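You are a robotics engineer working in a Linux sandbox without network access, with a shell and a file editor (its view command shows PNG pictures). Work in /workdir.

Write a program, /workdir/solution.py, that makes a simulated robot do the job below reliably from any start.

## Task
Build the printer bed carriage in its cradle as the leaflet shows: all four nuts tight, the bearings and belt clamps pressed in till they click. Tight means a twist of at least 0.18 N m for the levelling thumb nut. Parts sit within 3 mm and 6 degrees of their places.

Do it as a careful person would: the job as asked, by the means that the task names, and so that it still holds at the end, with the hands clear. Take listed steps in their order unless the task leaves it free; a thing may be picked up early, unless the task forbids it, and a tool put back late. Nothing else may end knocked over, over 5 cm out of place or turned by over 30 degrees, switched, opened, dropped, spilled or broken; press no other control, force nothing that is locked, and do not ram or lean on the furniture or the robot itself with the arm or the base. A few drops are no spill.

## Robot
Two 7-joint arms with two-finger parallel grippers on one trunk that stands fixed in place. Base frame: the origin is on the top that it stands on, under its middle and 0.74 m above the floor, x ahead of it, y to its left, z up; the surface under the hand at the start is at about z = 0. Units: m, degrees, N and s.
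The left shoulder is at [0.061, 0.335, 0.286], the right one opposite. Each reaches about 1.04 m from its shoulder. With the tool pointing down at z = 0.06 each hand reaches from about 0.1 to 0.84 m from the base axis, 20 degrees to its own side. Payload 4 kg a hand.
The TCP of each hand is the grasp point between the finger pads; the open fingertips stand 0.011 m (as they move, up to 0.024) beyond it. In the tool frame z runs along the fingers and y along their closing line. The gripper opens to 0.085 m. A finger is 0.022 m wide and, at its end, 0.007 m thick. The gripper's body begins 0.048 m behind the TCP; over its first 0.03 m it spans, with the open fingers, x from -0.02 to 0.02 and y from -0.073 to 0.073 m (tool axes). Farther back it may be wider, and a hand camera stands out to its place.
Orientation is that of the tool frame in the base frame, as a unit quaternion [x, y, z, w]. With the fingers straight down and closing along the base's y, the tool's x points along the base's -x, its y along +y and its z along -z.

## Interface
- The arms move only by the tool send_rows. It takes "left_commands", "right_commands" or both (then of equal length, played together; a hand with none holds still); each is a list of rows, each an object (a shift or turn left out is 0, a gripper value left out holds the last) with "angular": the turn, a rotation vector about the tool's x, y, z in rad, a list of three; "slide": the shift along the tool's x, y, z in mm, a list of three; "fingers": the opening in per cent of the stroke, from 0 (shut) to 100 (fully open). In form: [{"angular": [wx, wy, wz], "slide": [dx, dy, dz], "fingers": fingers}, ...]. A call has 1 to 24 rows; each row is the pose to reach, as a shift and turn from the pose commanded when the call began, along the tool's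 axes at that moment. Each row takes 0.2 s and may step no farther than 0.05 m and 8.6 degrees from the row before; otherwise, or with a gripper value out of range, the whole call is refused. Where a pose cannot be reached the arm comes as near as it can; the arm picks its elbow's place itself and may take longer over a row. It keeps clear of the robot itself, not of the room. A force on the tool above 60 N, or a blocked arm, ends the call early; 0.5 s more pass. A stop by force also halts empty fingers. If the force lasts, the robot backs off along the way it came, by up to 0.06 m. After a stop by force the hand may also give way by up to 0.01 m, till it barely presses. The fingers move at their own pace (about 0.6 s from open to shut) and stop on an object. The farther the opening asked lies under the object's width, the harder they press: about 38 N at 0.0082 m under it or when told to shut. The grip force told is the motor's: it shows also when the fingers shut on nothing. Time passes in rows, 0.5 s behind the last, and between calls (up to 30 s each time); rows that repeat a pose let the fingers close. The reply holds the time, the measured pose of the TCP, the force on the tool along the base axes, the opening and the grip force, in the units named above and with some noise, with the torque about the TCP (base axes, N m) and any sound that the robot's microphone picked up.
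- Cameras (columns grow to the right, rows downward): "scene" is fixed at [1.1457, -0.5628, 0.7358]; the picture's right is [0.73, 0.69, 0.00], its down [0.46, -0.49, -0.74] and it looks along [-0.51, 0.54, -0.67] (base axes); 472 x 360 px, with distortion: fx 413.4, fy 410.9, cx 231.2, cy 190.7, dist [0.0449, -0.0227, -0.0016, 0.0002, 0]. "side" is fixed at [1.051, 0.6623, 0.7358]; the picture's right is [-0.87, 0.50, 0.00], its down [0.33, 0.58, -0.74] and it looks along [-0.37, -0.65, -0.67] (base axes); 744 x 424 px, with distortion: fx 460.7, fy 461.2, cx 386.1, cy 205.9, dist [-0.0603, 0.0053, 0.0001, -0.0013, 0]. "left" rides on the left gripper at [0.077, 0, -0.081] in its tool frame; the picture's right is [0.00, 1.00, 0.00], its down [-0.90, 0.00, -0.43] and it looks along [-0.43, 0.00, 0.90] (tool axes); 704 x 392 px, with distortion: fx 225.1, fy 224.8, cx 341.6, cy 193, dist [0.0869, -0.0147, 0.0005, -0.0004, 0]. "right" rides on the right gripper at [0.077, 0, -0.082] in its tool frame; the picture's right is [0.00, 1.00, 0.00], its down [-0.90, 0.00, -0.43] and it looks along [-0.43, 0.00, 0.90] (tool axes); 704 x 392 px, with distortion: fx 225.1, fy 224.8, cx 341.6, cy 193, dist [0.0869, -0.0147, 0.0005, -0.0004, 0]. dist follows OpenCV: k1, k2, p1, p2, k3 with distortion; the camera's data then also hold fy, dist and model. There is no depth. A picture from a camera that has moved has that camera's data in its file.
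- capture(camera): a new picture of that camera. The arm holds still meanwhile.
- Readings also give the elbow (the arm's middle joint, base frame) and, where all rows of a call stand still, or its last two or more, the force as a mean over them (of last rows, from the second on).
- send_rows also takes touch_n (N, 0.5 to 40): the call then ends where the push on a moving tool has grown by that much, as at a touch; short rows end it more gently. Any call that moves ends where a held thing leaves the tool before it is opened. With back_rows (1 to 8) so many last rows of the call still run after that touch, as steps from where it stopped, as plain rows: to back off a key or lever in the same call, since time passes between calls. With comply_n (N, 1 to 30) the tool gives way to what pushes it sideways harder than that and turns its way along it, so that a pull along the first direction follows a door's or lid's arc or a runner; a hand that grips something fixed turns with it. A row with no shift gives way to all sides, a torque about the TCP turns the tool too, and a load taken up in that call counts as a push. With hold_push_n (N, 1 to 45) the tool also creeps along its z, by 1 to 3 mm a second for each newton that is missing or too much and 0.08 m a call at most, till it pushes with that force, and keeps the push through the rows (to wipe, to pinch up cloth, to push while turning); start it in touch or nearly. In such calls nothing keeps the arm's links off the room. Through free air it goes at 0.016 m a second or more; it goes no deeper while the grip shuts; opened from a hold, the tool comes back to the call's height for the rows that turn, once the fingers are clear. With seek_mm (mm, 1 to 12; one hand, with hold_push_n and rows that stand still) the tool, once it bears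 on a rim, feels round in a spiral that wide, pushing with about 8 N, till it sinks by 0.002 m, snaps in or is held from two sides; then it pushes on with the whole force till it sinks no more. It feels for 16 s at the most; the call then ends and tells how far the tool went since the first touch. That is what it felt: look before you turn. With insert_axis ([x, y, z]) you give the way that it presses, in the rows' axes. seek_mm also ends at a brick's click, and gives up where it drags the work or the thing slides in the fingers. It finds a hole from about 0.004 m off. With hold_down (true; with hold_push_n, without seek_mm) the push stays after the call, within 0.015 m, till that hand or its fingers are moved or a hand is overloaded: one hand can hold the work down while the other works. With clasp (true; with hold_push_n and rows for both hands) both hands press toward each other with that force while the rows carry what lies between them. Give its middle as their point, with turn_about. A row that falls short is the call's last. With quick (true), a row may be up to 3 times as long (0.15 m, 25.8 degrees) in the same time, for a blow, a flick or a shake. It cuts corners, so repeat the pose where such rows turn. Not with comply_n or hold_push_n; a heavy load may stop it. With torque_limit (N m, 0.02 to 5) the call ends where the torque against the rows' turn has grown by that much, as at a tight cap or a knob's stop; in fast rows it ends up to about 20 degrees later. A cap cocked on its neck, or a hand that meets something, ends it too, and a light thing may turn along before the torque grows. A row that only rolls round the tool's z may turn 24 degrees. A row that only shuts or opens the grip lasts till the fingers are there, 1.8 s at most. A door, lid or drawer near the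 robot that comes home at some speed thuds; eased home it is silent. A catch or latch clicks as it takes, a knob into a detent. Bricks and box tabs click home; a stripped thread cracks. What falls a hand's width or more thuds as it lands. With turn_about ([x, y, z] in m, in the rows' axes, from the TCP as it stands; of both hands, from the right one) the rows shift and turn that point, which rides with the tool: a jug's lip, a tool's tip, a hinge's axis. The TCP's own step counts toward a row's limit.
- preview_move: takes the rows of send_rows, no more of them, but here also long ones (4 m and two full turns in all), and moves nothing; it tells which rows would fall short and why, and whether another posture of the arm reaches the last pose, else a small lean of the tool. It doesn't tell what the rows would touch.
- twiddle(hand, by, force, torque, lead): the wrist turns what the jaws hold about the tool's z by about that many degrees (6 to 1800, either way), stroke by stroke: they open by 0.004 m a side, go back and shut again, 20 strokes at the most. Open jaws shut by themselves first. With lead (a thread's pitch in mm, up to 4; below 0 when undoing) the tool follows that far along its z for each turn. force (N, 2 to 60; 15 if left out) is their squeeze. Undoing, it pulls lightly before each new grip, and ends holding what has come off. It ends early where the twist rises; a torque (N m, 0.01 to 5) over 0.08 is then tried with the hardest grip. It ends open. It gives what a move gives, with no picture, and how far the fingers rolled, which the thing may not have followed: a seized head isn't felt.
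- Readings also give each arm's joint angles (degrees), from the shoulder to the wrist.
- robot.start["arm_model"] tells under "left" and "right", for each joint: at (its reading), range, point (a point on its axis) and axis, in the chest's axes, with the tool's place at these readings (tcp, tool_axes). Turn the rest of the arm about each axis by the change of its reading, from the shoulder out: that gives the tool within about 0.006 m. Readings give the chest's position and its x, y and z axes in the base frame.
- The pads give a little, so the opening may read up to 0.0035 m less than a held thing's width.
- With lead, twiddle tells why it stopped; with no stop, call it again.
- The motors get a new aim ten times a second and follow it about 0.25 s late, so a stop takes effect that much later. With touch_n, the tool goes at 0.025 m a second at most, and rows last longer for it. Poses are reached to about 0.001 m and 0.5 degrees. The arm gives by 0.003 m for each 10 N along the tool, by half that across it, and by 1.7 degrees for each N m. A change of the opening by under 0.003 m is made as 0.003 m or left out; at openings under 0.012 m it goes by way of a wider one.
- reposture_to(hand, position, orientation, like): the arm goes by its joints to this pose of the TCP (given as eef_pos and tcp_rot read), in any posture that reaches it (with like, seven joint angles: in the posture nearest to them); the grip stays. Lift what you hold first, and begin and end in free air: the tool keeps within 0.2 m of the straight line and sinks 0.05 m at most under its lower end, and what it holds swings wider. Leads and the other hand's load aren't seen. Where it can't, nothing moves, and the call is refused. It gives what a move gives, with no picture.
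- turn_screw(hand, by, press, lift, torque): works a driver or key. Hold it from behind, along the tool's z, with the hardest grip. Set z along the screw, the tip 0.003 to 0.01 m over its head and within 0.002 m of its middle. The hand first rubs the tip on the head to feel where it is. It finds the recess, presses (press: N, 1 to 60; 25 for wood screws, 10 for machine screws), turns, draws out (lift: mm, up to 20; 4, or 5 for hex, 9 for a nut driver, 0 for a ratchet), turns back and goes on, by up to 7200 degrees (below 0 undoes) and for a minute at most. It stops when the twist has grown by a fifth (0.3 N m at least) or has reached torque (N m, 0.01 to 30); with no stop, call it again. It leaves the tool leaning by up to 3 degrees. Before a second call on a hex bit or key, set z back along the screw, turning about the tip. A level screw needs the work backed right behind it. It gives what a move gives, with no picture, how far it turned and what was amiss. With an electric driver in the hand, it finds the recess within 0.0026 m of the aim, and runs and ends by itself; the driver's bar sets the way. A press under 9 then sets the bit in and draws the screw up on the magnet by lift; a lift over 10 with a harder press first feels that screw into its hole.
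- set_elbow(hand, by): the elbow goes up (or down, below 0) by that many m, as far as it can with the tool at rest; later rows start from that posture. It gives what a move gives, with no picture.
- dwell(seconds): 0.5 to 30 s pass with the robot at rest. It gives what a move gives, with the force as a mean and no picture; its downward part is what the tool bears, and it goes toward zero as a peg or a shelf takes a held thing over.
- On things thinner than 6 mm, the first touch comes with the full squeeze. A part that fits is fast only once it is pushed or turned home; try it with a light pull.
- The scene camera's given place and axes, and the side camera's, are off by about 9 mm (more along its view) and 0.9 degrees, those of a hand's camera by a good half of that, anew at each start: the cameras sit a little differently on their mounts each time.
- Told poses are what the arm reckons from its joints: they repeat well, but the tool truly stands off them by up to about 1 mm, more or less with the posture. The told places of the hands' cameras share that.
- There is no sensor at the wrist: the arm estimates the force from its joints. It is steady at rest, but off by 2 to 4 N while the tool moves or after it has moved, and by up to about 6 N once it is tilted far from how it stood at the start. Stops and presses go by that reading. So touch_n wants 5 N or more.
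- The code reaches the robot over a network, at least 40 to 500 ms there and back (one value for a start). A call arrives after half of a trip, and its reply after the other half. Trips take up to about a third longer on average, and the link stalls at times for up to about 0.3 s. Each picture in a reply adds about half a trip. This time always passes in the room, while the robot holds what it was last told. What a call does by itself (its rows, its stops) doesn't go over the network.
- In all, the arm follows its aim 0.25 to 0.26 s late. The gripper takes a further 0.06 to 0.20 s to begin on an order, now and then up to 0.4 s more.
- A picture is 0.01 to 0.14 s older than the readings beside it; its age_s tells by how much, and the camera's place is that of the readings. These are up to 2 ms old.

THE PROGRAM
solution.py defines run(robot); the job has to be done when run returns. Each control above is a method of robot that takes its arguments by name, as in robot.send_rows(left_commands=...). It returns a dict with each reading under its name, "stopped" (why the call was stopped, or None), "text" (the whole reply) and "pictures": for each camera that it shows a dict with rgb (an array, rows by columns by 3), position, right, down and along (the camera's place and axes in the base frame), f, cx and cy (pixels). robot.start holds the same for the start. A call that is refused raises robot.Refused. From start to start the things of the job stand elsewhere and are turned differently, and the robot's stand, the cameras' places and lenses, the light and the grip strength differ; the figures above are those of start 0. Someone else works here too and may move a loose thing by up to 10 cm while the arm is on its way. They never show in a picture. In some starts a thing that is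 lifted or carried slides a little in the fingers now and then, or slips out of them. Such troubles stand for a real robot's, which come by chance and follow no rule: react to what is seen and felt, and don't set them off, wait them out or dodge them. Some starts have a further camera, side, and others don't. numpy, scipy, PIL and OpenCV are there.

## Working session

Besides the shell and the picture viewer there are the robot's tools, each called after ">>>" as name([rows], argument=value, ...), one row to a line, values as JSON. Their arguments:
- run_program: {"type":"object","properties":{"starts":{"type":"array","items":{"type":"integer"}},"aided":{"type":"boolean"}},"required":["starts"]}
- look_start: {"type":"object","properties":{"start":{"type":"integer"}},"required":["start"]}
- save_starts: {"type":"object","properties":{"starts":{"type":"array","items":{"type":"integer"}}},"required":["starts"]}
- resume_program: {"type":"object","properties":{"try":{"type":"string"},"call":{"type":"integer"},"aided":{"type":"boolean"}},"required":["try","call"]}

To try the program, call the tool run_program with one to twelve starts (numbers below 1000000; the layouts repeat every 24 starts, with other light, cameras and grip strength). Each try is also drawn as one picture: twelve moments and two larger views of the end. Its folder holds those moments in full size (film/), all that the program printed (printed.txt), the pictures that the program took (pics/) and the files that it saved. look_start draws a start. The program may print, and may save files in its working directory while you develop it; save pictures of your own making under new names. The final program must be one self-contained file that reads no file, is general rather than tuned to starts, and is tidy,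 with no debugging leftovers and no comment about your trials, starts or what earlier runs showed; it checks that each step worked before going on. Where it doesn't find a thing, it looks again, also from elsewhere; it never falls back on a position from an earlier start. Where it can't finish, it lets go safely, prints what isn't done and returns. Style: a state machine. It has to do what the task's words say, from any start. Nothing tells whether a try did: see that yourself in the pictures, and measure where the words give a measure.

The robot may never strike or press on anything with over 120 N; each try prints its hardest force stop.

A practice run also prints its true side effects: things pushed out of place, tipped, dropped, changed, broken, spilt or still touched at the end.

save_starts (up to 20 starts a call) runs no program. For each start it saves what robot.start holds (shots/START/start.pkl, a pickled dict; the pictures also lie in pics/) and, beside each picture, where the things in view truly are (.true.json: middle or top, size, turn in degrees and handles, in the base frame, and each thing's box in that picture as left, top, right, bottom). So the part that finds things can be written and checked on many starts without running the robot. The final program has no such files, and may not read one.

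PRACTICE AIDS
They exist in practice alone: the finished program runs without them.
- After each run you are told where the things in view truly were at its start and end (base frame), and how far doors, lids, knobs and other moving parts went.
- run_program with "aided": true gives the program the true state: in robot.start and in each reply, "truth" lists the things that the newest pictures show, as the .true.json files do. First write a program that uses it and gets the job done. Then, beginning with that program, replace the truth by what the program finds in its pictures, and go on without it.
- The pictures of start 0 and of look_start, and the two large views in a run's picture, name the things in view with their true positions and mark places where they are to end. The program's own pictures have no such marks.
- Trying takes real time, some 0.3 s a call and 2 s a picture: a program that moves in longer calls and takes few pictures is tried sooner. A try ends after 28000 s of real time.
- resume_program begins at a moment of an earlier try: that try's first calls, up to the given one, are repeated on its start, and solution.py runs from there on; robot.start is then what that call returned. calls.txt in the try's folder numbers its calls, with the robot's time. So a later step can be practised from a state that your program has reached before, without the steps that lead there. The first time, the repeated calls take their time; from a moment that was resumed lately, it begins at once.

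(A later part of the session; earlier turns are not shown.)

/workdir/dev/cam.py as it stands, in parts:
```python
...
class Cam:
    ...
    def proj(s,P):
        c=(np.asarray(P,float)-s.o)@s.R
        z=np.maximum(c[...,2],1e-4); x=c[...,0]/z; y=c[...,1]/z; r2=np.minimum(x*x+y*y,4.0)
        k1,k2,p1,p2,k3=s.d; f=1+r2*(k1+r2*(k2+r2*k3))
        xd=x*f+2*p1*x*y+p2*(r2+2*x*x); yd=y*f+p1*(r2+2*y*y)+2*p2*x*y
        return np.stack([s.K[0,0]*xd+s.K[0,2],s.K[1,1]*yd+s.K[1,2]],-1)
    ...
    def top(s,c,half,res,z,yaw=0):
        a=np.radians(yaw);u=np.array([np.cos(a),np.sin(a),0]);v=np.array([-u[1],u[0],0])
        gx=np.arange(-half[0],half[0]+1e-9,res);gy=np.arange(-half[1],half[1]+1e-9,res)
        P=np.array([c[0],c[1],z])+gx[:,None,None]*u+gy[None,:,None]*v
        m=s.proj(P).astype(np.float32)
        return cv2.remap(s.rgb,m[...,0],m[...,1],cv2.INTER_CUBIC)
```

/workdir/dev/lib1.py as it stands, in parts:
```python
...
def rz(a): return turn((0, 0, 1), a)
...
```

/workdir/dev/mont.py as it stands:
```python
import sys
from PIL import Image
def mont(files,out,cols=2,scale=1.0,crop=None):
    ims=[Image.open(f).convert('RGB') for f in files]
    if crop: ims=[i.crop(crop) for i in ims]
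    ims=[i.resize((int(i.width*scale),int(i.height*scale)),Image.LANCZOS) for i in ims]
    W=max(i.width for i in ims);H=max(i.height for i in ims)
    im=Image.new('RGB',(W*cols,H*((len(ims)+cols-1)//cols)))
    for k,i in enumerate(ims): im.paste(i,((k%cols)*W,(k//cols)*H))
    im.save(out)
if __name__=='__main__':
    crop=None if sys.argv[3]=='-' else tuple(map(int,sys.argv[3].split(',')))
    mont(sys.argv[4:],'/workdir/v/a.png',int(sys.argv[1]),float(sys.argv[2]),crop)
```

```bash
cd /workdir; cat runs/006_start0/printed.txt | cut -c1-170 | head -60
```

```text
jump 8.0s [-0.1  0.  -0.1  0.1  0.2 -0.1  0. ] [ 0.2 -0.1 -0.3] [23. 38.  0. 87.  3. 30. -6.] None
clock: 9.0
left_eef_pos: [0.6586, 0.0771, 0.1538]
left_tcp_rot: [0.961, -0.171, 0.214, 0.037]
left_force: [-0.3, 0.0, 1.5]
left_mean force: [-0.28, -0.02, 1.49]
left_torque: [-0.04, 0.1, 0.09]
left_width: 0.0852
left_grasp_force: 0.1
left_joint angles: [23.4, 38.5, -0.1, 86.7, 3.1, 29.8, -5.7]
left_elbow: [0.3019, 0.2309, 0.6149]
right_eef_pos: [0.4673, -0.277, 0.2738]
right_tcp_rot: [0.001, 1.0, 0.0, -0.001]
right_force: [-0.1, 0.0, 0.0]
right_mean force: [-0.07, -0.02, 0.0]
right_torque: [-0.01, -0.02, 0.02]
right_width: 0.0852
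right_grasp_force: 0.1
right_joint angles: [-39.8, 39.7, -83.1, 92.4, 39.6, 83.8, 133.5]
right_elbow: [0.2562, -0.5069, 0.6141]
chest position: [-0.0001, 0.0001, 0.2858]
chest axes: [[1.0, 0.0, 0.0], [0.0, 1.0, 0.0], [0.0, 0.0, 1.0]]
jump 3.8s [-1.1 -0.1 -1.9  0.4  3.  -0.5 -2.5] [-0.3 -0.2  0.2] [23. 38.  0. 87.  3. 30. 54.] None
jump 6.9s [ 0.8  0.   1.1  0.  -0.7  0.1  0.3] [ 0.3 -0.1  0.2] [ 23.  38.   0.  87.   3.  30. -66.] None
jump 11.2s [-1.4  0.  -2.2  0.1  2.6 -0.2 -2.1] [-0.2 -0.5 -0.3] [ 23.  38.   0.  87.   3.  30. 144.] None
jump 10.5s [ 0.6  0.   1.  -0.2 -1.6  0.1  1.3] [-0.3 -0.2  0.3] [ 29.  47.   0.  87.  28.  27. -52.] None
jump 6.8s [ 0.  -0.1  0.1  0.2 -0.3 -0.1  0.4] [-0.1  0.4  0.2] [ 12.  47.   0.  79. -29.  40.  68.] None
jump 10.3s [ 1.4  0.   2.6  0.1 -2.  -1.3  1.3] [-0.2  0.3 -0.3] [  46.   54.    0.   82.   62.   51. -120.] None
jump 6.7s [-0.1  0.  -0.1  0.   0.  -0.1 -0.2] [ 0.1 -0.3 -0.3] [23. 58.  0. 49.  0. 68. -3.] None
jump 6.9s [-0.1  0.   0.  -0.  -0.2 -0.   0.3] [ 0.  -0.5  0.3] [ 29.  53.   0.  57.   9.  65. 117.] None
jump 6.0s [ 0.3 -0.   0.5  0.2 -2.5 -0.3  2.4] [0.1 0.4 0.3] [ -4.  43.   0. 103.  -9.   9.  13.] None
jump 10.2s [-5.   0.4 -5.4 -0.1 -0.3  0.   4.8] [0.2 1.2 1.3] [  -5.   54.    0.  130. -175.   59. -180.] None
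jump 13.0s [ 1.3 -0.   2.   0.1 -1.2 -1.3  0.2] [-0.1  0.1 -0.6] [  25.   58.    0.   88.   69.   55. -138.] None
jump 14.1s [ 0.2  0.   0.5 -0.  -0.5  0.3  0.3] [0.3 0.3 0.5] [-29.  71.   0.  54. -47.  81. 128.] None
jump 3.9s [-0.4 -0.1 -0.7  0.1  0.6 -0.1 -0.4] [0.  0.2 0.6] [ 2. 56.  0. 62. 11. 63. 83.] None
jump 4.8s [ 0.1 -0.1  0.2  0.2 -0.  -0.2  0.3] [-0.   0.2 -0.5] [-6. 58.  0. 65.  3. 86.  5.] None
jump 4.3s [-0.   0.1 -0.3  0.   1.4 -0.  -1.3] [ 0.1 -0.1 -0.6] [10. 58.  0. 71.  0. 20. -0.] None
jump 8.8s [ 4.5  0.1  7.3  0.1  4.1  2.5 -8.8] [ 0.3  0.1 -0.4] [   4.   60.    0.   96. -155.   32.  168.] None
jump 4.6s [ -30.3    8.2    9.1   -5.  -158.1    5.   185.8] [187.3 174.  -11.3] [ 43.  46.   0. 101.  49.  18. -79.] stopped (left hand): the force on the tool passed it
jump 2.3s [-18.7  -1.9   8.6  26.2 -94.4 -39.7  33.9] [149.9 159.6 -24.2] [33. 55.  0. 68. -0. 57. 67.] stopped (left hand): the arm was blocked (hand on something outsid
jump 2.1s [ -28.8  -15.     9.9   50.5 -104.7  -68.5   43.5] [151.9 180.7 -31.8] [45. 68.  0. 42. 20. 85. 50.] stopped (left hand): the force on the tool passed its limit
jump 2.6s [-23.5   6.1   8.3  -4.8 -65.8   4.6  75.3] [180.3 193.1 -27.3] [47. 45.  0. 98.  5. 12. -7.] stopped (left hand): the force on the tool passed its limit at 60 
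jump 4.6s [-0.4 -0.1 -0.2  0.2 -0.3 -0.3  0.6] [-0.1  0.   0.4] [  4.  33.   0. 102.   2.  28.  -6.] None
[ 24.2  52.5  -1.   65.4   4.9  45.5 -10.8] [0.367, 0.1979, 0.5421]
[ 33.5  31.   28.  116.6  -1.3  25.3 -54.9] [0.2461, 0.2141, 0.6448]
[-31.   55.4 -29.5  66.   11.7  54.2  54.9] [0.352, 0.513, 0.5281]
[  3.7  32.8   0.3 102.3   1.3  27.7  -5.1] [0.288, 0.3209, 0.639]
0.085 0.0852 185.9
0.05 0.0504 188.2
0.03 0.0305 190.3
0.015 0.0151 192.4
0.0 0.0 194.5
jump 3.1s [-0.  -0.2  0.   0.4 -0.  -0.4 -0.1] [ 0.   0.  -0.3] [-9. 21.  0. 91.  0. 68.  9.] None
jump 8.2s [ 0.1  0.   0.   0.   0.5  0.  -0.4] [ 0.1 -0.1  0.2] [  9.  43.  -0.  88.   9.  24. -16.] None
jump 8.3s [-13.3   2.2 -18.7  -0.6  -8.7   4.5  18.3] [-0.4 -0.5 -0.2] [  13.   49.   -0.  122.  166.   47. -177.] None
jump 14.9s [ 0.   0.1 -0.1 -0.3  0.5  0.1 -0.5] [ 0.   0.1 -0.6] [-17.  55.  -0.  80. -61.  52. 119.] None
jump 12.6s [ 0.4 -0.1  1.1 -0.1 -1.1 -0.5  0.8] [ 0.4 -0.5  0. ] [  31.   62.   -0.   61.   50.   67. -116.] None
jump 5.9s [-0.5  0.1 -1.2 -0.   1.3  0.1 -0.9] [ 0.2 -0.4 -0.3] [ 15.  56.  -0.  61.  -0.  64. -15.] None
jump 2.2s [-0.3  0.1 -0.8 -0.3  1.1  0.5 -0.9] [-0.1 -0.   0.2] [33. 46. -0. 72.  2. 38. -4.] None
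jump 4.4s [ 0.7  0.   1.5 -0.2 -1.9  0.4  1.6] [ 0.3 -0.5  0.3] [ 33.  46.  -0.  72.   2.  38. -74.] None
```

```bash
cd /workdir/dev
cat > edge.py <<'E'
from cam import *
from kin import *
from scipy.optimize import least_squares
from scipy.ndimage import map_coordinates
np.set_printoptions(precision=4,suppress=True,linewidth=160)
def load(f):
    d=pickle.load(open(f,'rb')); c=Cam(d['pic']); c.tp=d['pos']; c.tr=d['rot']; c.o0=c.o.copy(); c.R0=c.R.copy(); return c
def fix(c,x):
    c.o=c.o0+c.R0@x[:3]; c.R=c.R0@Rot.from_rotvec(x[3:6]).as_matrix(); return c
def find_edges(c,P,T,feat,reach):
    uv=c.proj(P); t=c.proj(P+T*1e-4)-uv; t/=np.linalg.norm(t,axis=1,keepdims=True); n=np.stack([t[:,1],-t[:,0]],1)
    s=np.arange(-reach-2,reach+2.01,0.25)
    g=uv[:,None,None]+s[None,:,None,None]*n[:,None,None]+np.array([-1,0,1.])[None,None,:,None]*t[:,None,None]
    pr=map_coordinates(feat,[g[...,1],g[...,0]],order=1,mode='nearest').mean(2)
    d=pr[:,8:]-pr[:,:-8]; sc=s[4:-4]
    k=4+np.argmax(d[:,4:-4],1); i=np.arange(len(k))
    a,b,cc=d[i,k-3],d[i,k],d[i,k+3]
    off=sc[k]+np.clip(0.75*(a-cc)/(2*(a-2*b+cc)-1e-9),-.5,.5)
    H,W=feat.shape
    ok=(uv[:,0]>6)&(uv[:,0]<W-7)&(uv[:,1]>6)&(uv[:,1]<H-7)
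    return uv+off[:,None]*n,n,b*ok
def rect(hx,hy,z,n=40):
    P=[];T=[]
    cs=np.array([[hx,hy,z],[-hx,hy,z],[-hx,-hy,z],[hx,-hy,z]])
    for a,b in zip(cs,np.roll(cs,-1,0)):
        u=(np.arange(n)+.5)/n; P.append(a+(b-a)*u[:,None]); T.append(np.tile((b-a)/np.linalg.norm(b-a),(n,1)))
    return np.vstack(P),np.vstack(T)
E
python3 -c "
from edge import *
R='/workdir/runs/006_start0/'
a=load(R+'c4.pkl').top([0.69,0.066],(0.105,0.13),0.0003,0.01)
b=load(R+'c6.pkl').top([0.69,0.066],(0.105,0.13),0.0003,0.01)
cv2.imwrite('/workdir/v/a.png',np.hstack([a,b])[:,:,::-1])
"; cd ..;  cp v/a.png v/b.png; R=runs/006_start0; python3 dev/mont.py 3 0.9 - $R/f85.png $R/f30.png $R/f15.png $R/f0.png $R/side0.png $R/n0.png
```

```text
(no output)
```

View /workdir/v/b.png

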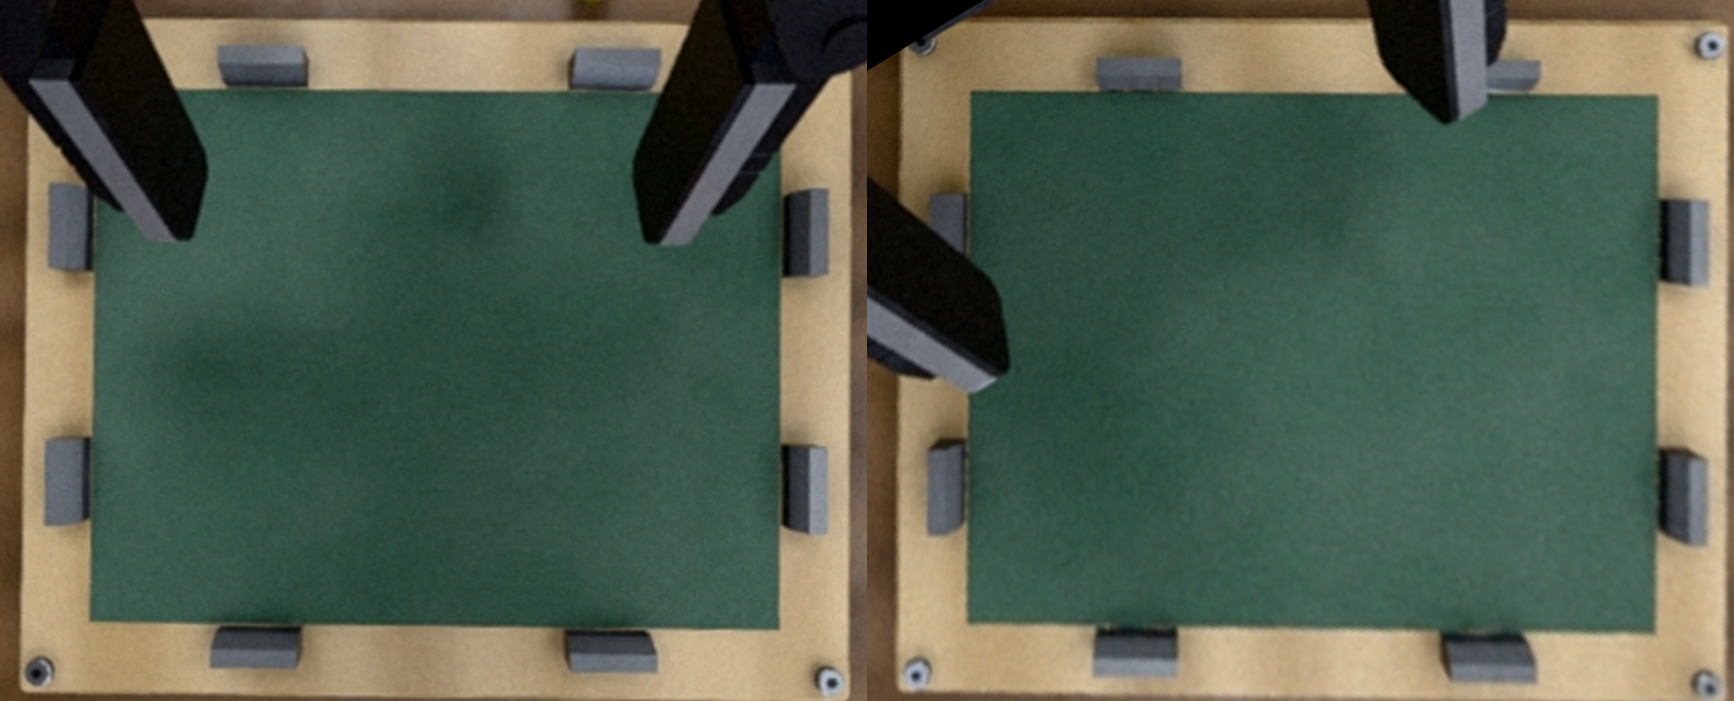

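View /workdir/v/a.png

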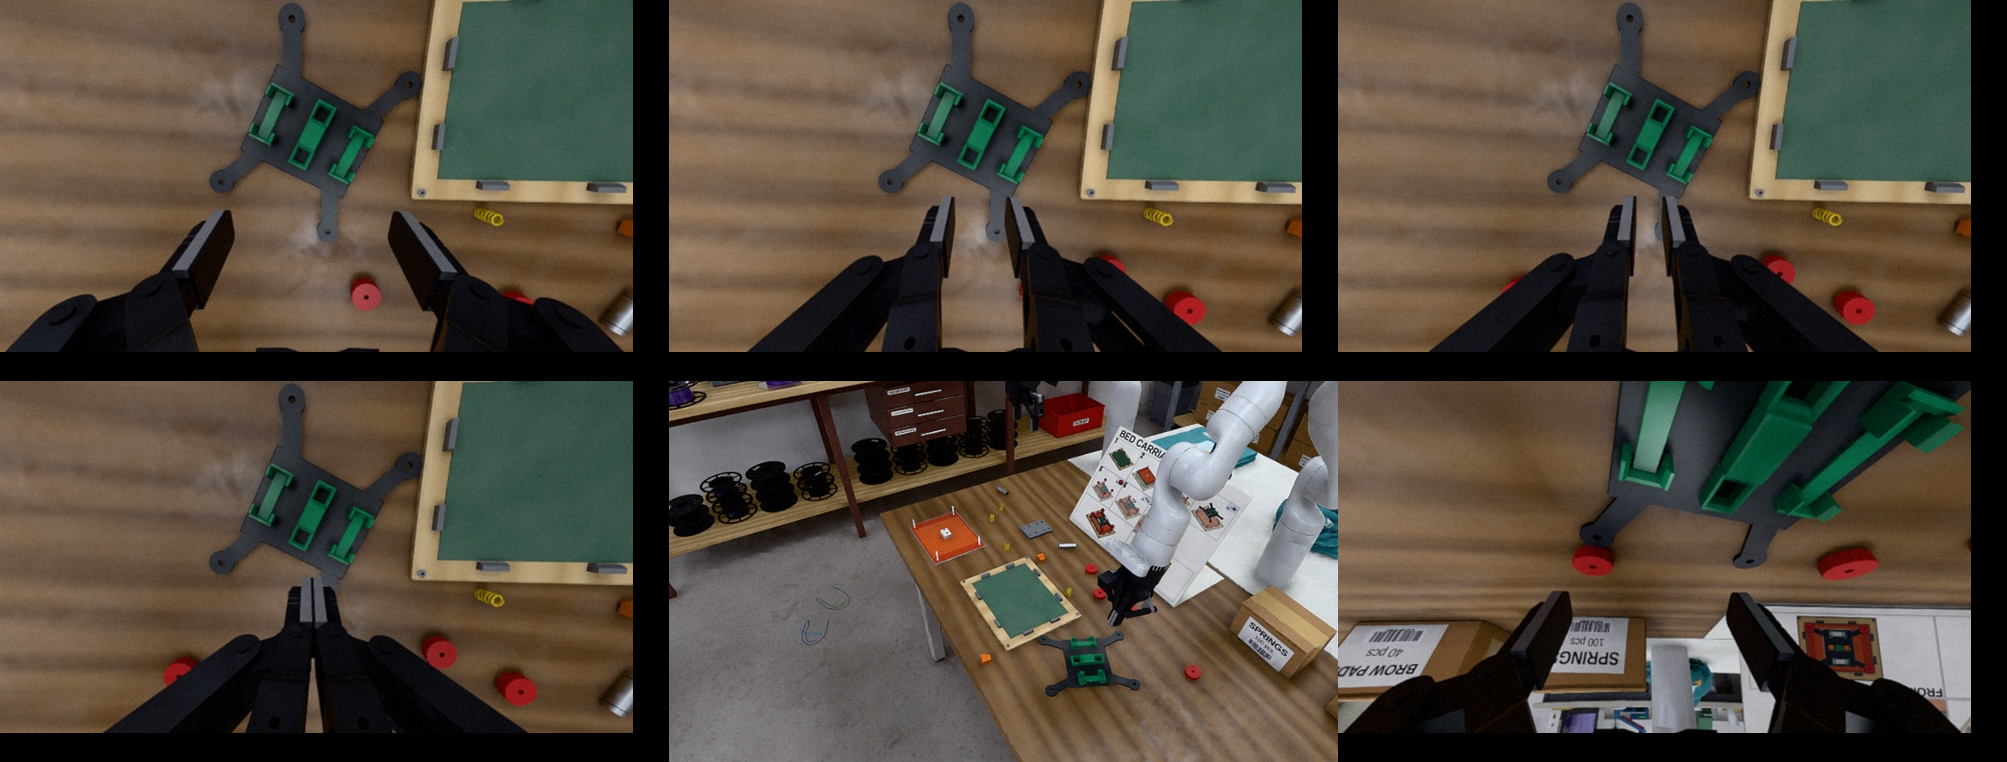

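```bash
cd /workdir/dev; cat > calib0.py <<'E'
from edge import *
import sys
R='/workdir/runs/006_start0/'
def fingers(uv):
    u,v=uv[:,0],uv[:,1]
    return (v>222)&(np.abs(u-345)>65)
def run(names,verbose=True):
    cs=[load(R+n+'.pkl') for n in names]
    P0,T0=rect(1,1,0,60)
    keep=np.where(np.abs(T0[:,1])>.5,np.abs(np.abs(P0[:,1])*0.1-0.05)>0.018,np.abs(np.abs(P0[:,0])*0.078-0.038)>0.018)&(np.abs(P0[:,:2]).min(1)<0.96)
    P0,T0=P0[keep],T0[keep]
    def model(x):
        r=rz(x[9]); return (P0*[x[10],x[11],0])@r.T+x[6:9],T0@r.T
    x=np.array([0,0,0,0,0,0,0.69,0.066,0.01,0,0.078,0.1,0])
    for reach in (9,5,3,2):
        obs=[]
        for c in cs:
            fix(c,x); P,T=model(x); f=c.rgb[...,0].astype(float)
            best=None
            for sg in(1,-1):
                e=find_edges(c,P,T*sg,f,reach)
                if best is None or e[2].sum()>best[2].sum(): best=e
            obs.append(best+((best[2]>25)&~fingers(best[0]),))
        def res(x,i=None,dx=None):
            P,T=model(x);o=[]
            for j,(c,(e,n,w,ok)) in enumerate(zip(cs,obs)):
                if i is not None and i!=j: continue
                fix(c,x)
                if dx is not None: c.o=c.o+dx[:3]; c.R=Rot.from_rotvec(dx[3:]).as_matrix()@c.R
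                o.append((((c.proj(P)-e)*n).sum(1)+x[12])[ok])
            return np.concatenate(o)
        x=least_squares(res,x,loss='soft_l1',f_scale=0.3,x_scale=[1e-3]*12+[0.1]).x
    print('cam',x[:3]*1e3,np.degrees(x[3:6]),'mat',x[6:9]*1e3,np.degrees(x[9]),x[10:12]*2e3,'bias',x[12],'rms',np.sqrt(np.mean(res(x)**2)))
    if verbose:
      for i in range(len(cs)):
        s=least_squares(lambda d:res(x,i,np.r_[d,0,0,0]),np.zeros(3),loss='soft_l1',f_scale=0.3)
        print(names[i],len(s.fun),s.x*1e3,'rms %.2f -> %.2f'%(np.std(res(x,i)),np.std(s.fun)))
    return x
if __name__=='__main__':
    x=run([f'c{i}' for i in range(9)]); np.save('xl.npy',x)
    run(['c0','c1','c2','c3','c4'],0);run(['c0','c1','c2','c7'],0);run(['c5','c6','c7','c8'],0)
    x=run([f'd{i}' for i in range(4)]); np.save('xr.npy',x)
E
python3 calib0.py
```

```text
cam [-3.2393  1.6168  5.8177] [-0.544   0.3927 -0.4803] mat [688.7196  68.6346   9.8188] -0.04822899698035131 [155.2476 199.2072] bias -0.04270702700869956 rms 0.1342004874330531
c0 111 [ 0.0013  0.2231 -0.0794] rms 0.15 -> 0.07
c1 122 [-0.1035 -0.0567 -0.1313] rms 0.13 -> 0.09
c2 124 [ 0.1769 -0.0618 -0.1419] rms 0.14 -> 0.06
c3 136 [-0.0126 -0.0849  0.0827] rms 0.11 -> 0.09
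c4 104 [-0.0047  0.0356 -0.0508] rms 0.13 -> 0.12
c5 105 [-0.1533 -0.0266  0.0562] rms 0.16 -> 0.07
c6 103 [-0.0654 -0.0656  0.1604] rms 0.10 -> 0.09
c7 106 [ 0.0912  0.0674 -0.0083] rms 0.13 -> 0.08
c8 123 [ 0.0072 -0.0037  0.0699] rms 0.08 -> 0.08
cam [-2.8545  1.1022  6.8928] [-0.5446  0.2893 -0.3413] mat [689.2101  68.6139   8.8018] -0.20370116180712494 [155.2647 199.1618] bias -0.03431075396511699 rms 0.1315692477409854
cam [-3.0206  1.5576  4.8377] [-0.5731  0.3867 -0.6084] mat [688.5538  68.5113  10.0841] 0.05541200095815331 [156.2336 200.3452] bias -0.25326884662076565 rms 0.12011780872545554
cam [-3.1964  1.7305  4.1851] [-0.5267  0.3806 -0.486 ] mat [688.7001  68.6434  10.075 ] -0.055079280878472046 [156.7383 200.9358] bias -0.30457766566808897 rms 0.11744904995582033
cam [ 0.9093 -1.7763  0.2569] [0.1619 0.3576 0.4603] mat [689.4435  68.6649  10.5167] -0.5815481911732083 [156.1807 200.0633] bias -0.19113641528752398 rms 0.12141208401332611
d0 120 [-0.0826  0.0923 -0.2214] rms 0.11 -> 0.07
d1 128 [-0.0069 -0.0825 -0.0286] rms 0.13 -> 0.11
d2 120 [ 0.01   -0.0266  0.2229] rms 0.11 -> 0.09
d3 104 [ 0.051   0.0691 -0.0467] rms 0.11 -> 0.09
```

```bash
cd /workdir/dev; python3 - <<'E'
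import re
s=open('calib0.py').read()
s=s.replace("return np.concatenate(o)","return np.concatenate(o+[[(x[8]-0.01)*3e4,(x[10]-0.078)*1e5,(x[11]-0.1)*1e5]])")
open('calib0.py','w').write(s)
E
python3 calib0.py | grep cam; cat > tv.py <<'E'
from edge import *
def grid(c,ctr,half,res,z,yaw=0,step=0.01):
    im=c.top(ctr,half,res,z,yaw).copy()
    im=(255*(im/255.)**0.75).astype(np.uint8)
    for k in range(-30,31):
        a=int(round((half[0]+k*step)/res)); b=int(round((half[1]+k*step)/res))
        if 0<=a<im.shape[0]: im[a,::4]=255; cv2.putText(im,str(int(round(k*step*1000))),(2,a-2),0,.4,(255,255,0),1)
        if 0<=b<im.shape[1]: im[::4,b]=255; cv2.putText(im,str(int(round(k*step*1000))),(b+2,10),0,.4,(255,255,0),1)
    return im
E
python3 -c "
from tv import *
R='/workdir/runs/006_start0/';x=np.load('xl.npy')
L=lambda n:fix(load(R+n+'.pkl'),x)
a=grid(L('p0'),[0.687,0.358],(0.1,0.08),0.0002,0.004,1)
b=grid(L('p0'),[0.687,0.358],(0.05,0.06),0.0001,0.014,1)
cv2.imwrite('/workdir/v/a.png',np.hstack([a,b])[:,:,::-1])
"; cd ..;  cp v/a.png v/b.png; R=runs/006_start0; python3 dev/mont.py 2 3.5 220,90,470,270 $R/p[1-4].png
```

```text
cam [-3.2428  1.6954  5.2809] [-0.5333  0.3913 -0.4724] mat [688.6813  68.6531   9.997 ] -0.054060419981534144 [155.9999 199.9998] bias -0.30108307604956025 rms 0.13945610610699158
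cam [-3.3377  1.7603  5.2521] [-0.5232  0.4042 -0.4363] mat [688.6566  68.6907   9.9993] -0.08071270018820328 [155.9998 200.0001] bias -0.2616970747486167 rms 0.13595957456118002
cam [-3.0056  1.4447  5.1403] [-0.5894  0.3892 -0.6343] mat [688.5761  68.4778  10.0004] 0.08059668950223974 [155.9992 200.0007] bias -0.1984418794694865 rms 0.12109384462594061
cam [-3.1999  1.7037  5.0221] [-0.5304  0.3867 -0.5019] mat [688.7007  68.6161  10.0005] -0.03896506785332094 [155.9996 200.0004] bias -0.21705071271351012 rms 0.11683678296473313
cam [ 0.9833 -1.7335  0.3173] [0.1868 0.3507 0.4002] mat [689.5493  68.6677  10.0031] -0.5314634152279438 [156.0005 199.9995] bias 0.04382225948145974 rms 0.13913154608225287
```

View /workdir/v/b.png

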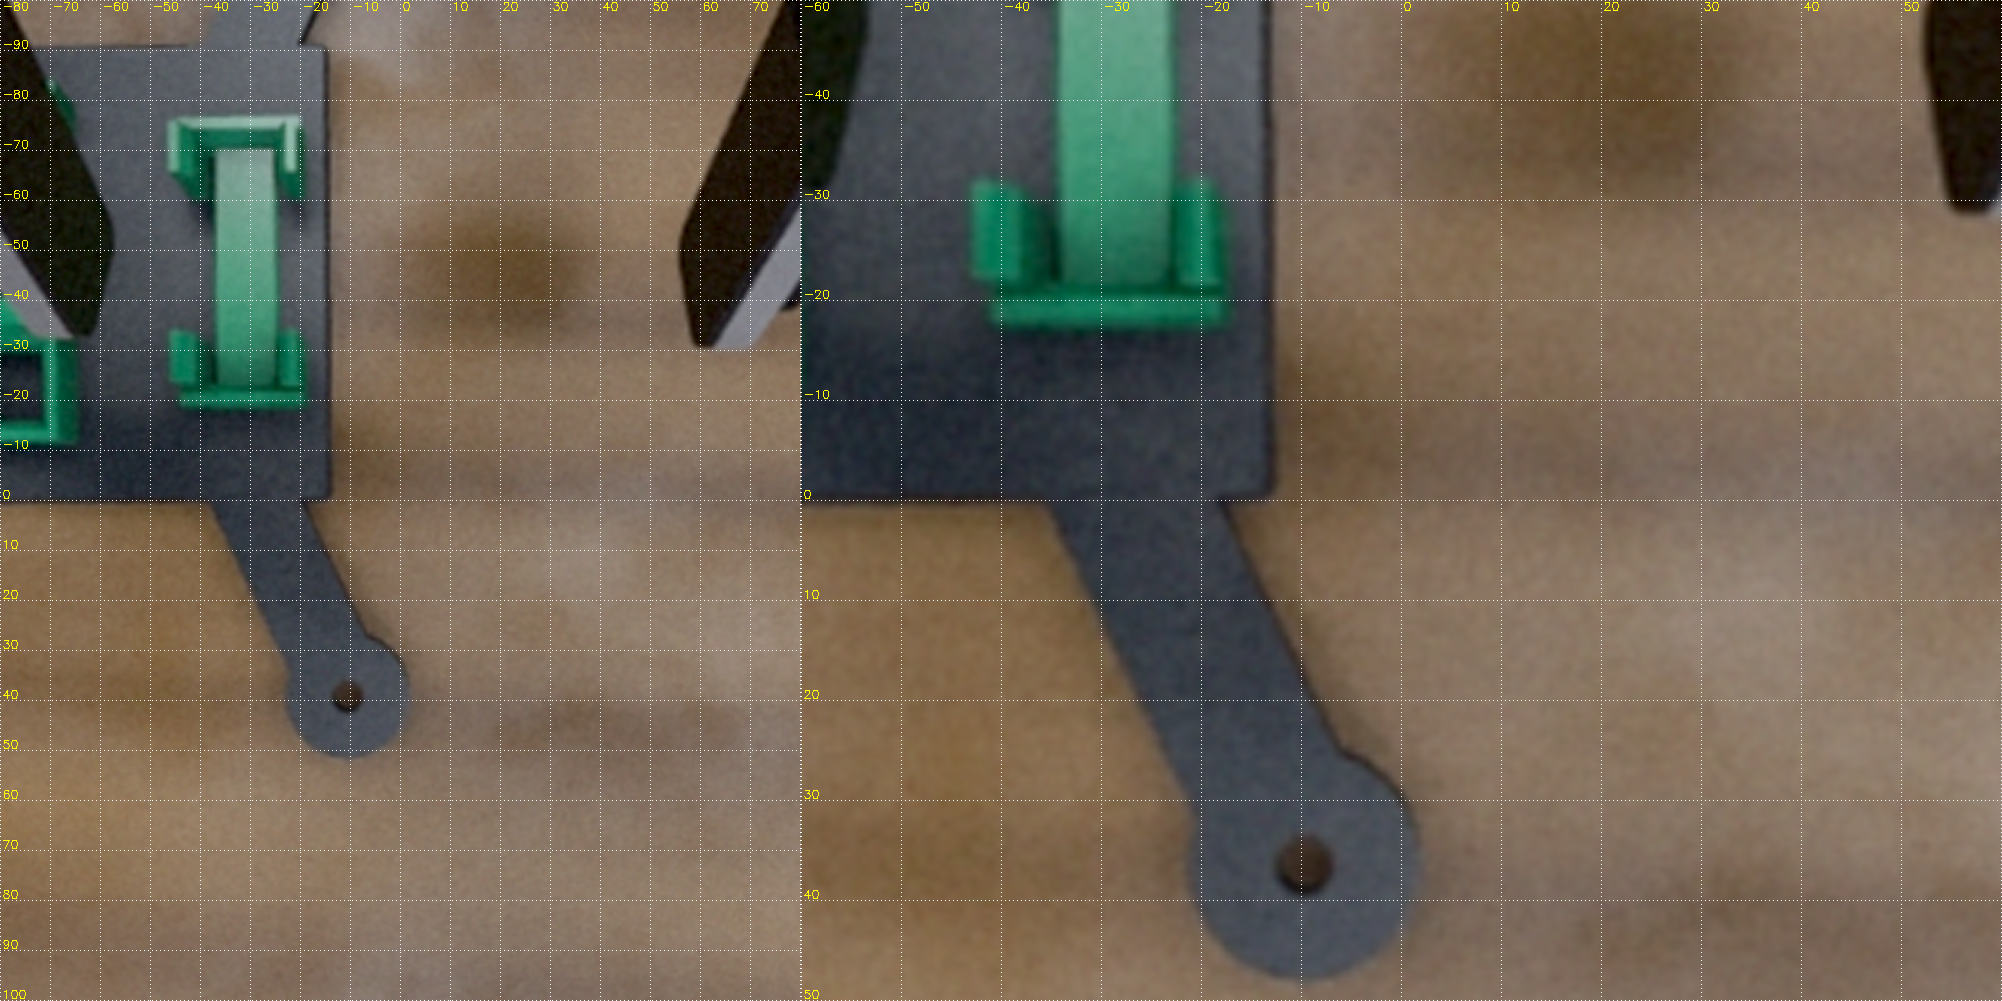

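View /workdir/v/a.png

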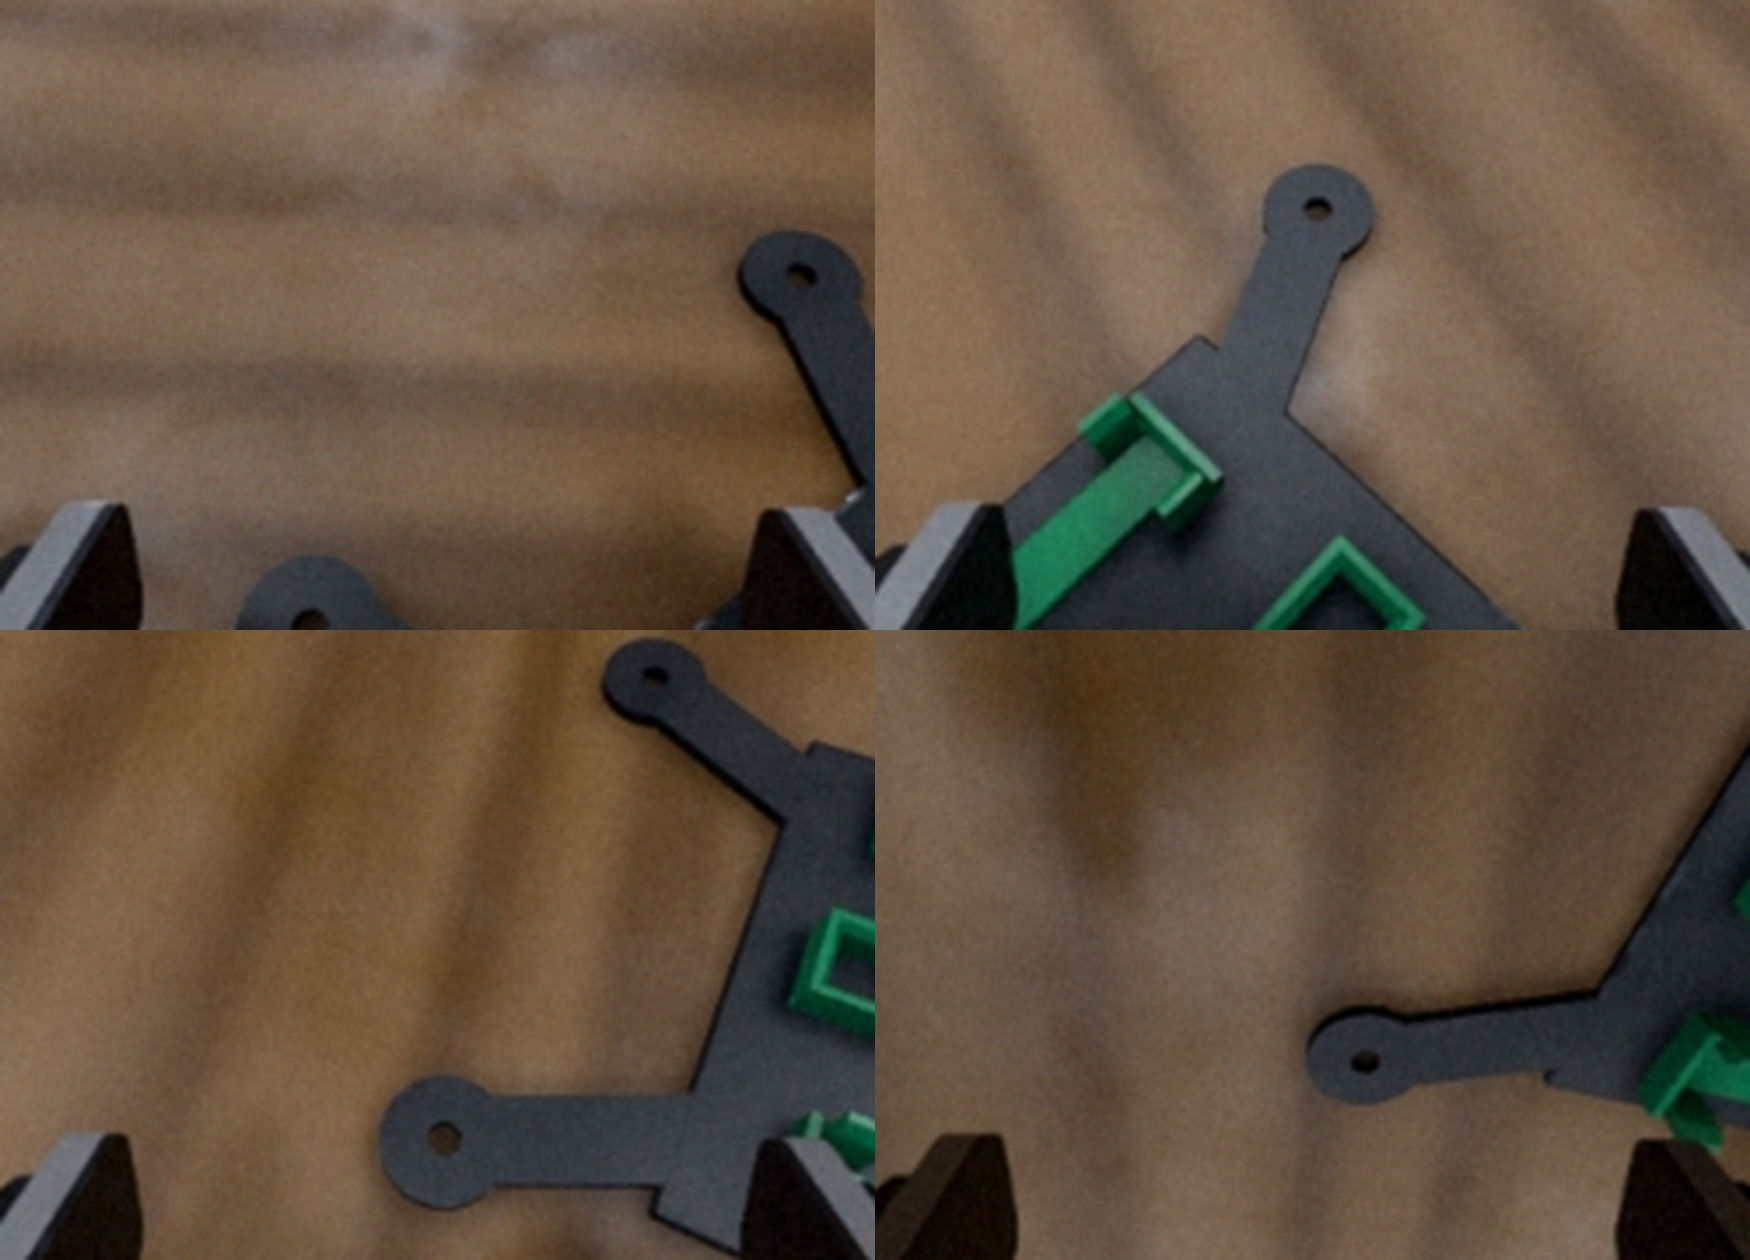

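```bash
cd /workdir/dev; cat > meas.py <<'E'
from tv import *
R5='/workdir/runs/005_start0/';R6='/workdir/runs/006_start0/'
xl=np.load('xl.npy');xr=np.load('xr.npy')
def L(n,x=xl,R=R5): return fix(load(R+n+'.pkl'),x)
def box(x0,x1,y0,y1,z0,z1):
    v=np.array([[x,y,z] for x in(x0,x1) for y in(y0,y1) for z in(z0,z1)])*1e-3
    return [(v[i],v[j]) for i in range(8) for j in range(i) if bin(i^j).count('1')==1]
def circ(x,y,z,r):
    a=np.linspace(0,2*np.pi,25);p=np.stack([x+r*np.cos(a),y+r*np.sin(a),z+0*a],1)*1e-3
    return list(zip(p[:-1],p[1:]))
def over(c,edges,ctr,Rm,crop,s,lab=False):
    u0,v0,u1,v1=crop
    im=cv2.resize(c.rgb[v0:v1,u0:u1],None,fx=s,fy=s,interpolation=cv2.INTER_CUBIC); im=(255*(im/255.)**0.75).astype(np.uint8)
    for a,b in edges:
        n=max(2,int(np.linalg.norm(b-a)/0.0007))
        P=(a+(b-a)*np.linspace(0,1,n)[:,None])@Rm.T+ctr
        for p in (c.proj(P)-[u0,v0]+.5)*s-.5: cv2.circle(im,(int(round(p[0])),int(round(p[1]))),0,(255,255,0),1)
    return im
def tri(obs):
    A=np.zeros((3,3));b=np.zeros(3)
    for c,uv in obs:
        d=c.ray(np.array(uv,float));d/=np.linalg.norm(d);M=np.eye(3)-np.outer(d,d);A+=M;b+=M@c.o
    return np.linalg.solve(A,b)
E
python3 -c "
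from meas import *
E=box(-45,45,-58,58,0,4)+box(-13,13,-9,9,4,16)
for s in(1,-1):
  E+=box(s*13,s*31.5,-9,9,4,12)+box(s*14,s*28.5,-6.5,6.5,12,12)
  for t in(1,-1):
    E+=circ(s*85,t*63,4,12.5)+circ(s*85,t*63,4,3.2)+box(s*23.5,s*26,t*40-11,t*40+11,4,16)
    for w in(1,-1): E+=box(s*13.5,s*23.5,t*40+w*8,t*40+w*11,4,18)
ims=[over(L(n),E,np.array([0.687,0.358,0]),rz(np.radians(1)),cr,4) for n,cr in(('plate3',(200,70,500,280)),('plate4',(200,70,500,280)))]
cv2.imwrite('/workdir/v/a.png',np.vstack(ims)[:,:,::-1])
"
```

```text
(no output)
```

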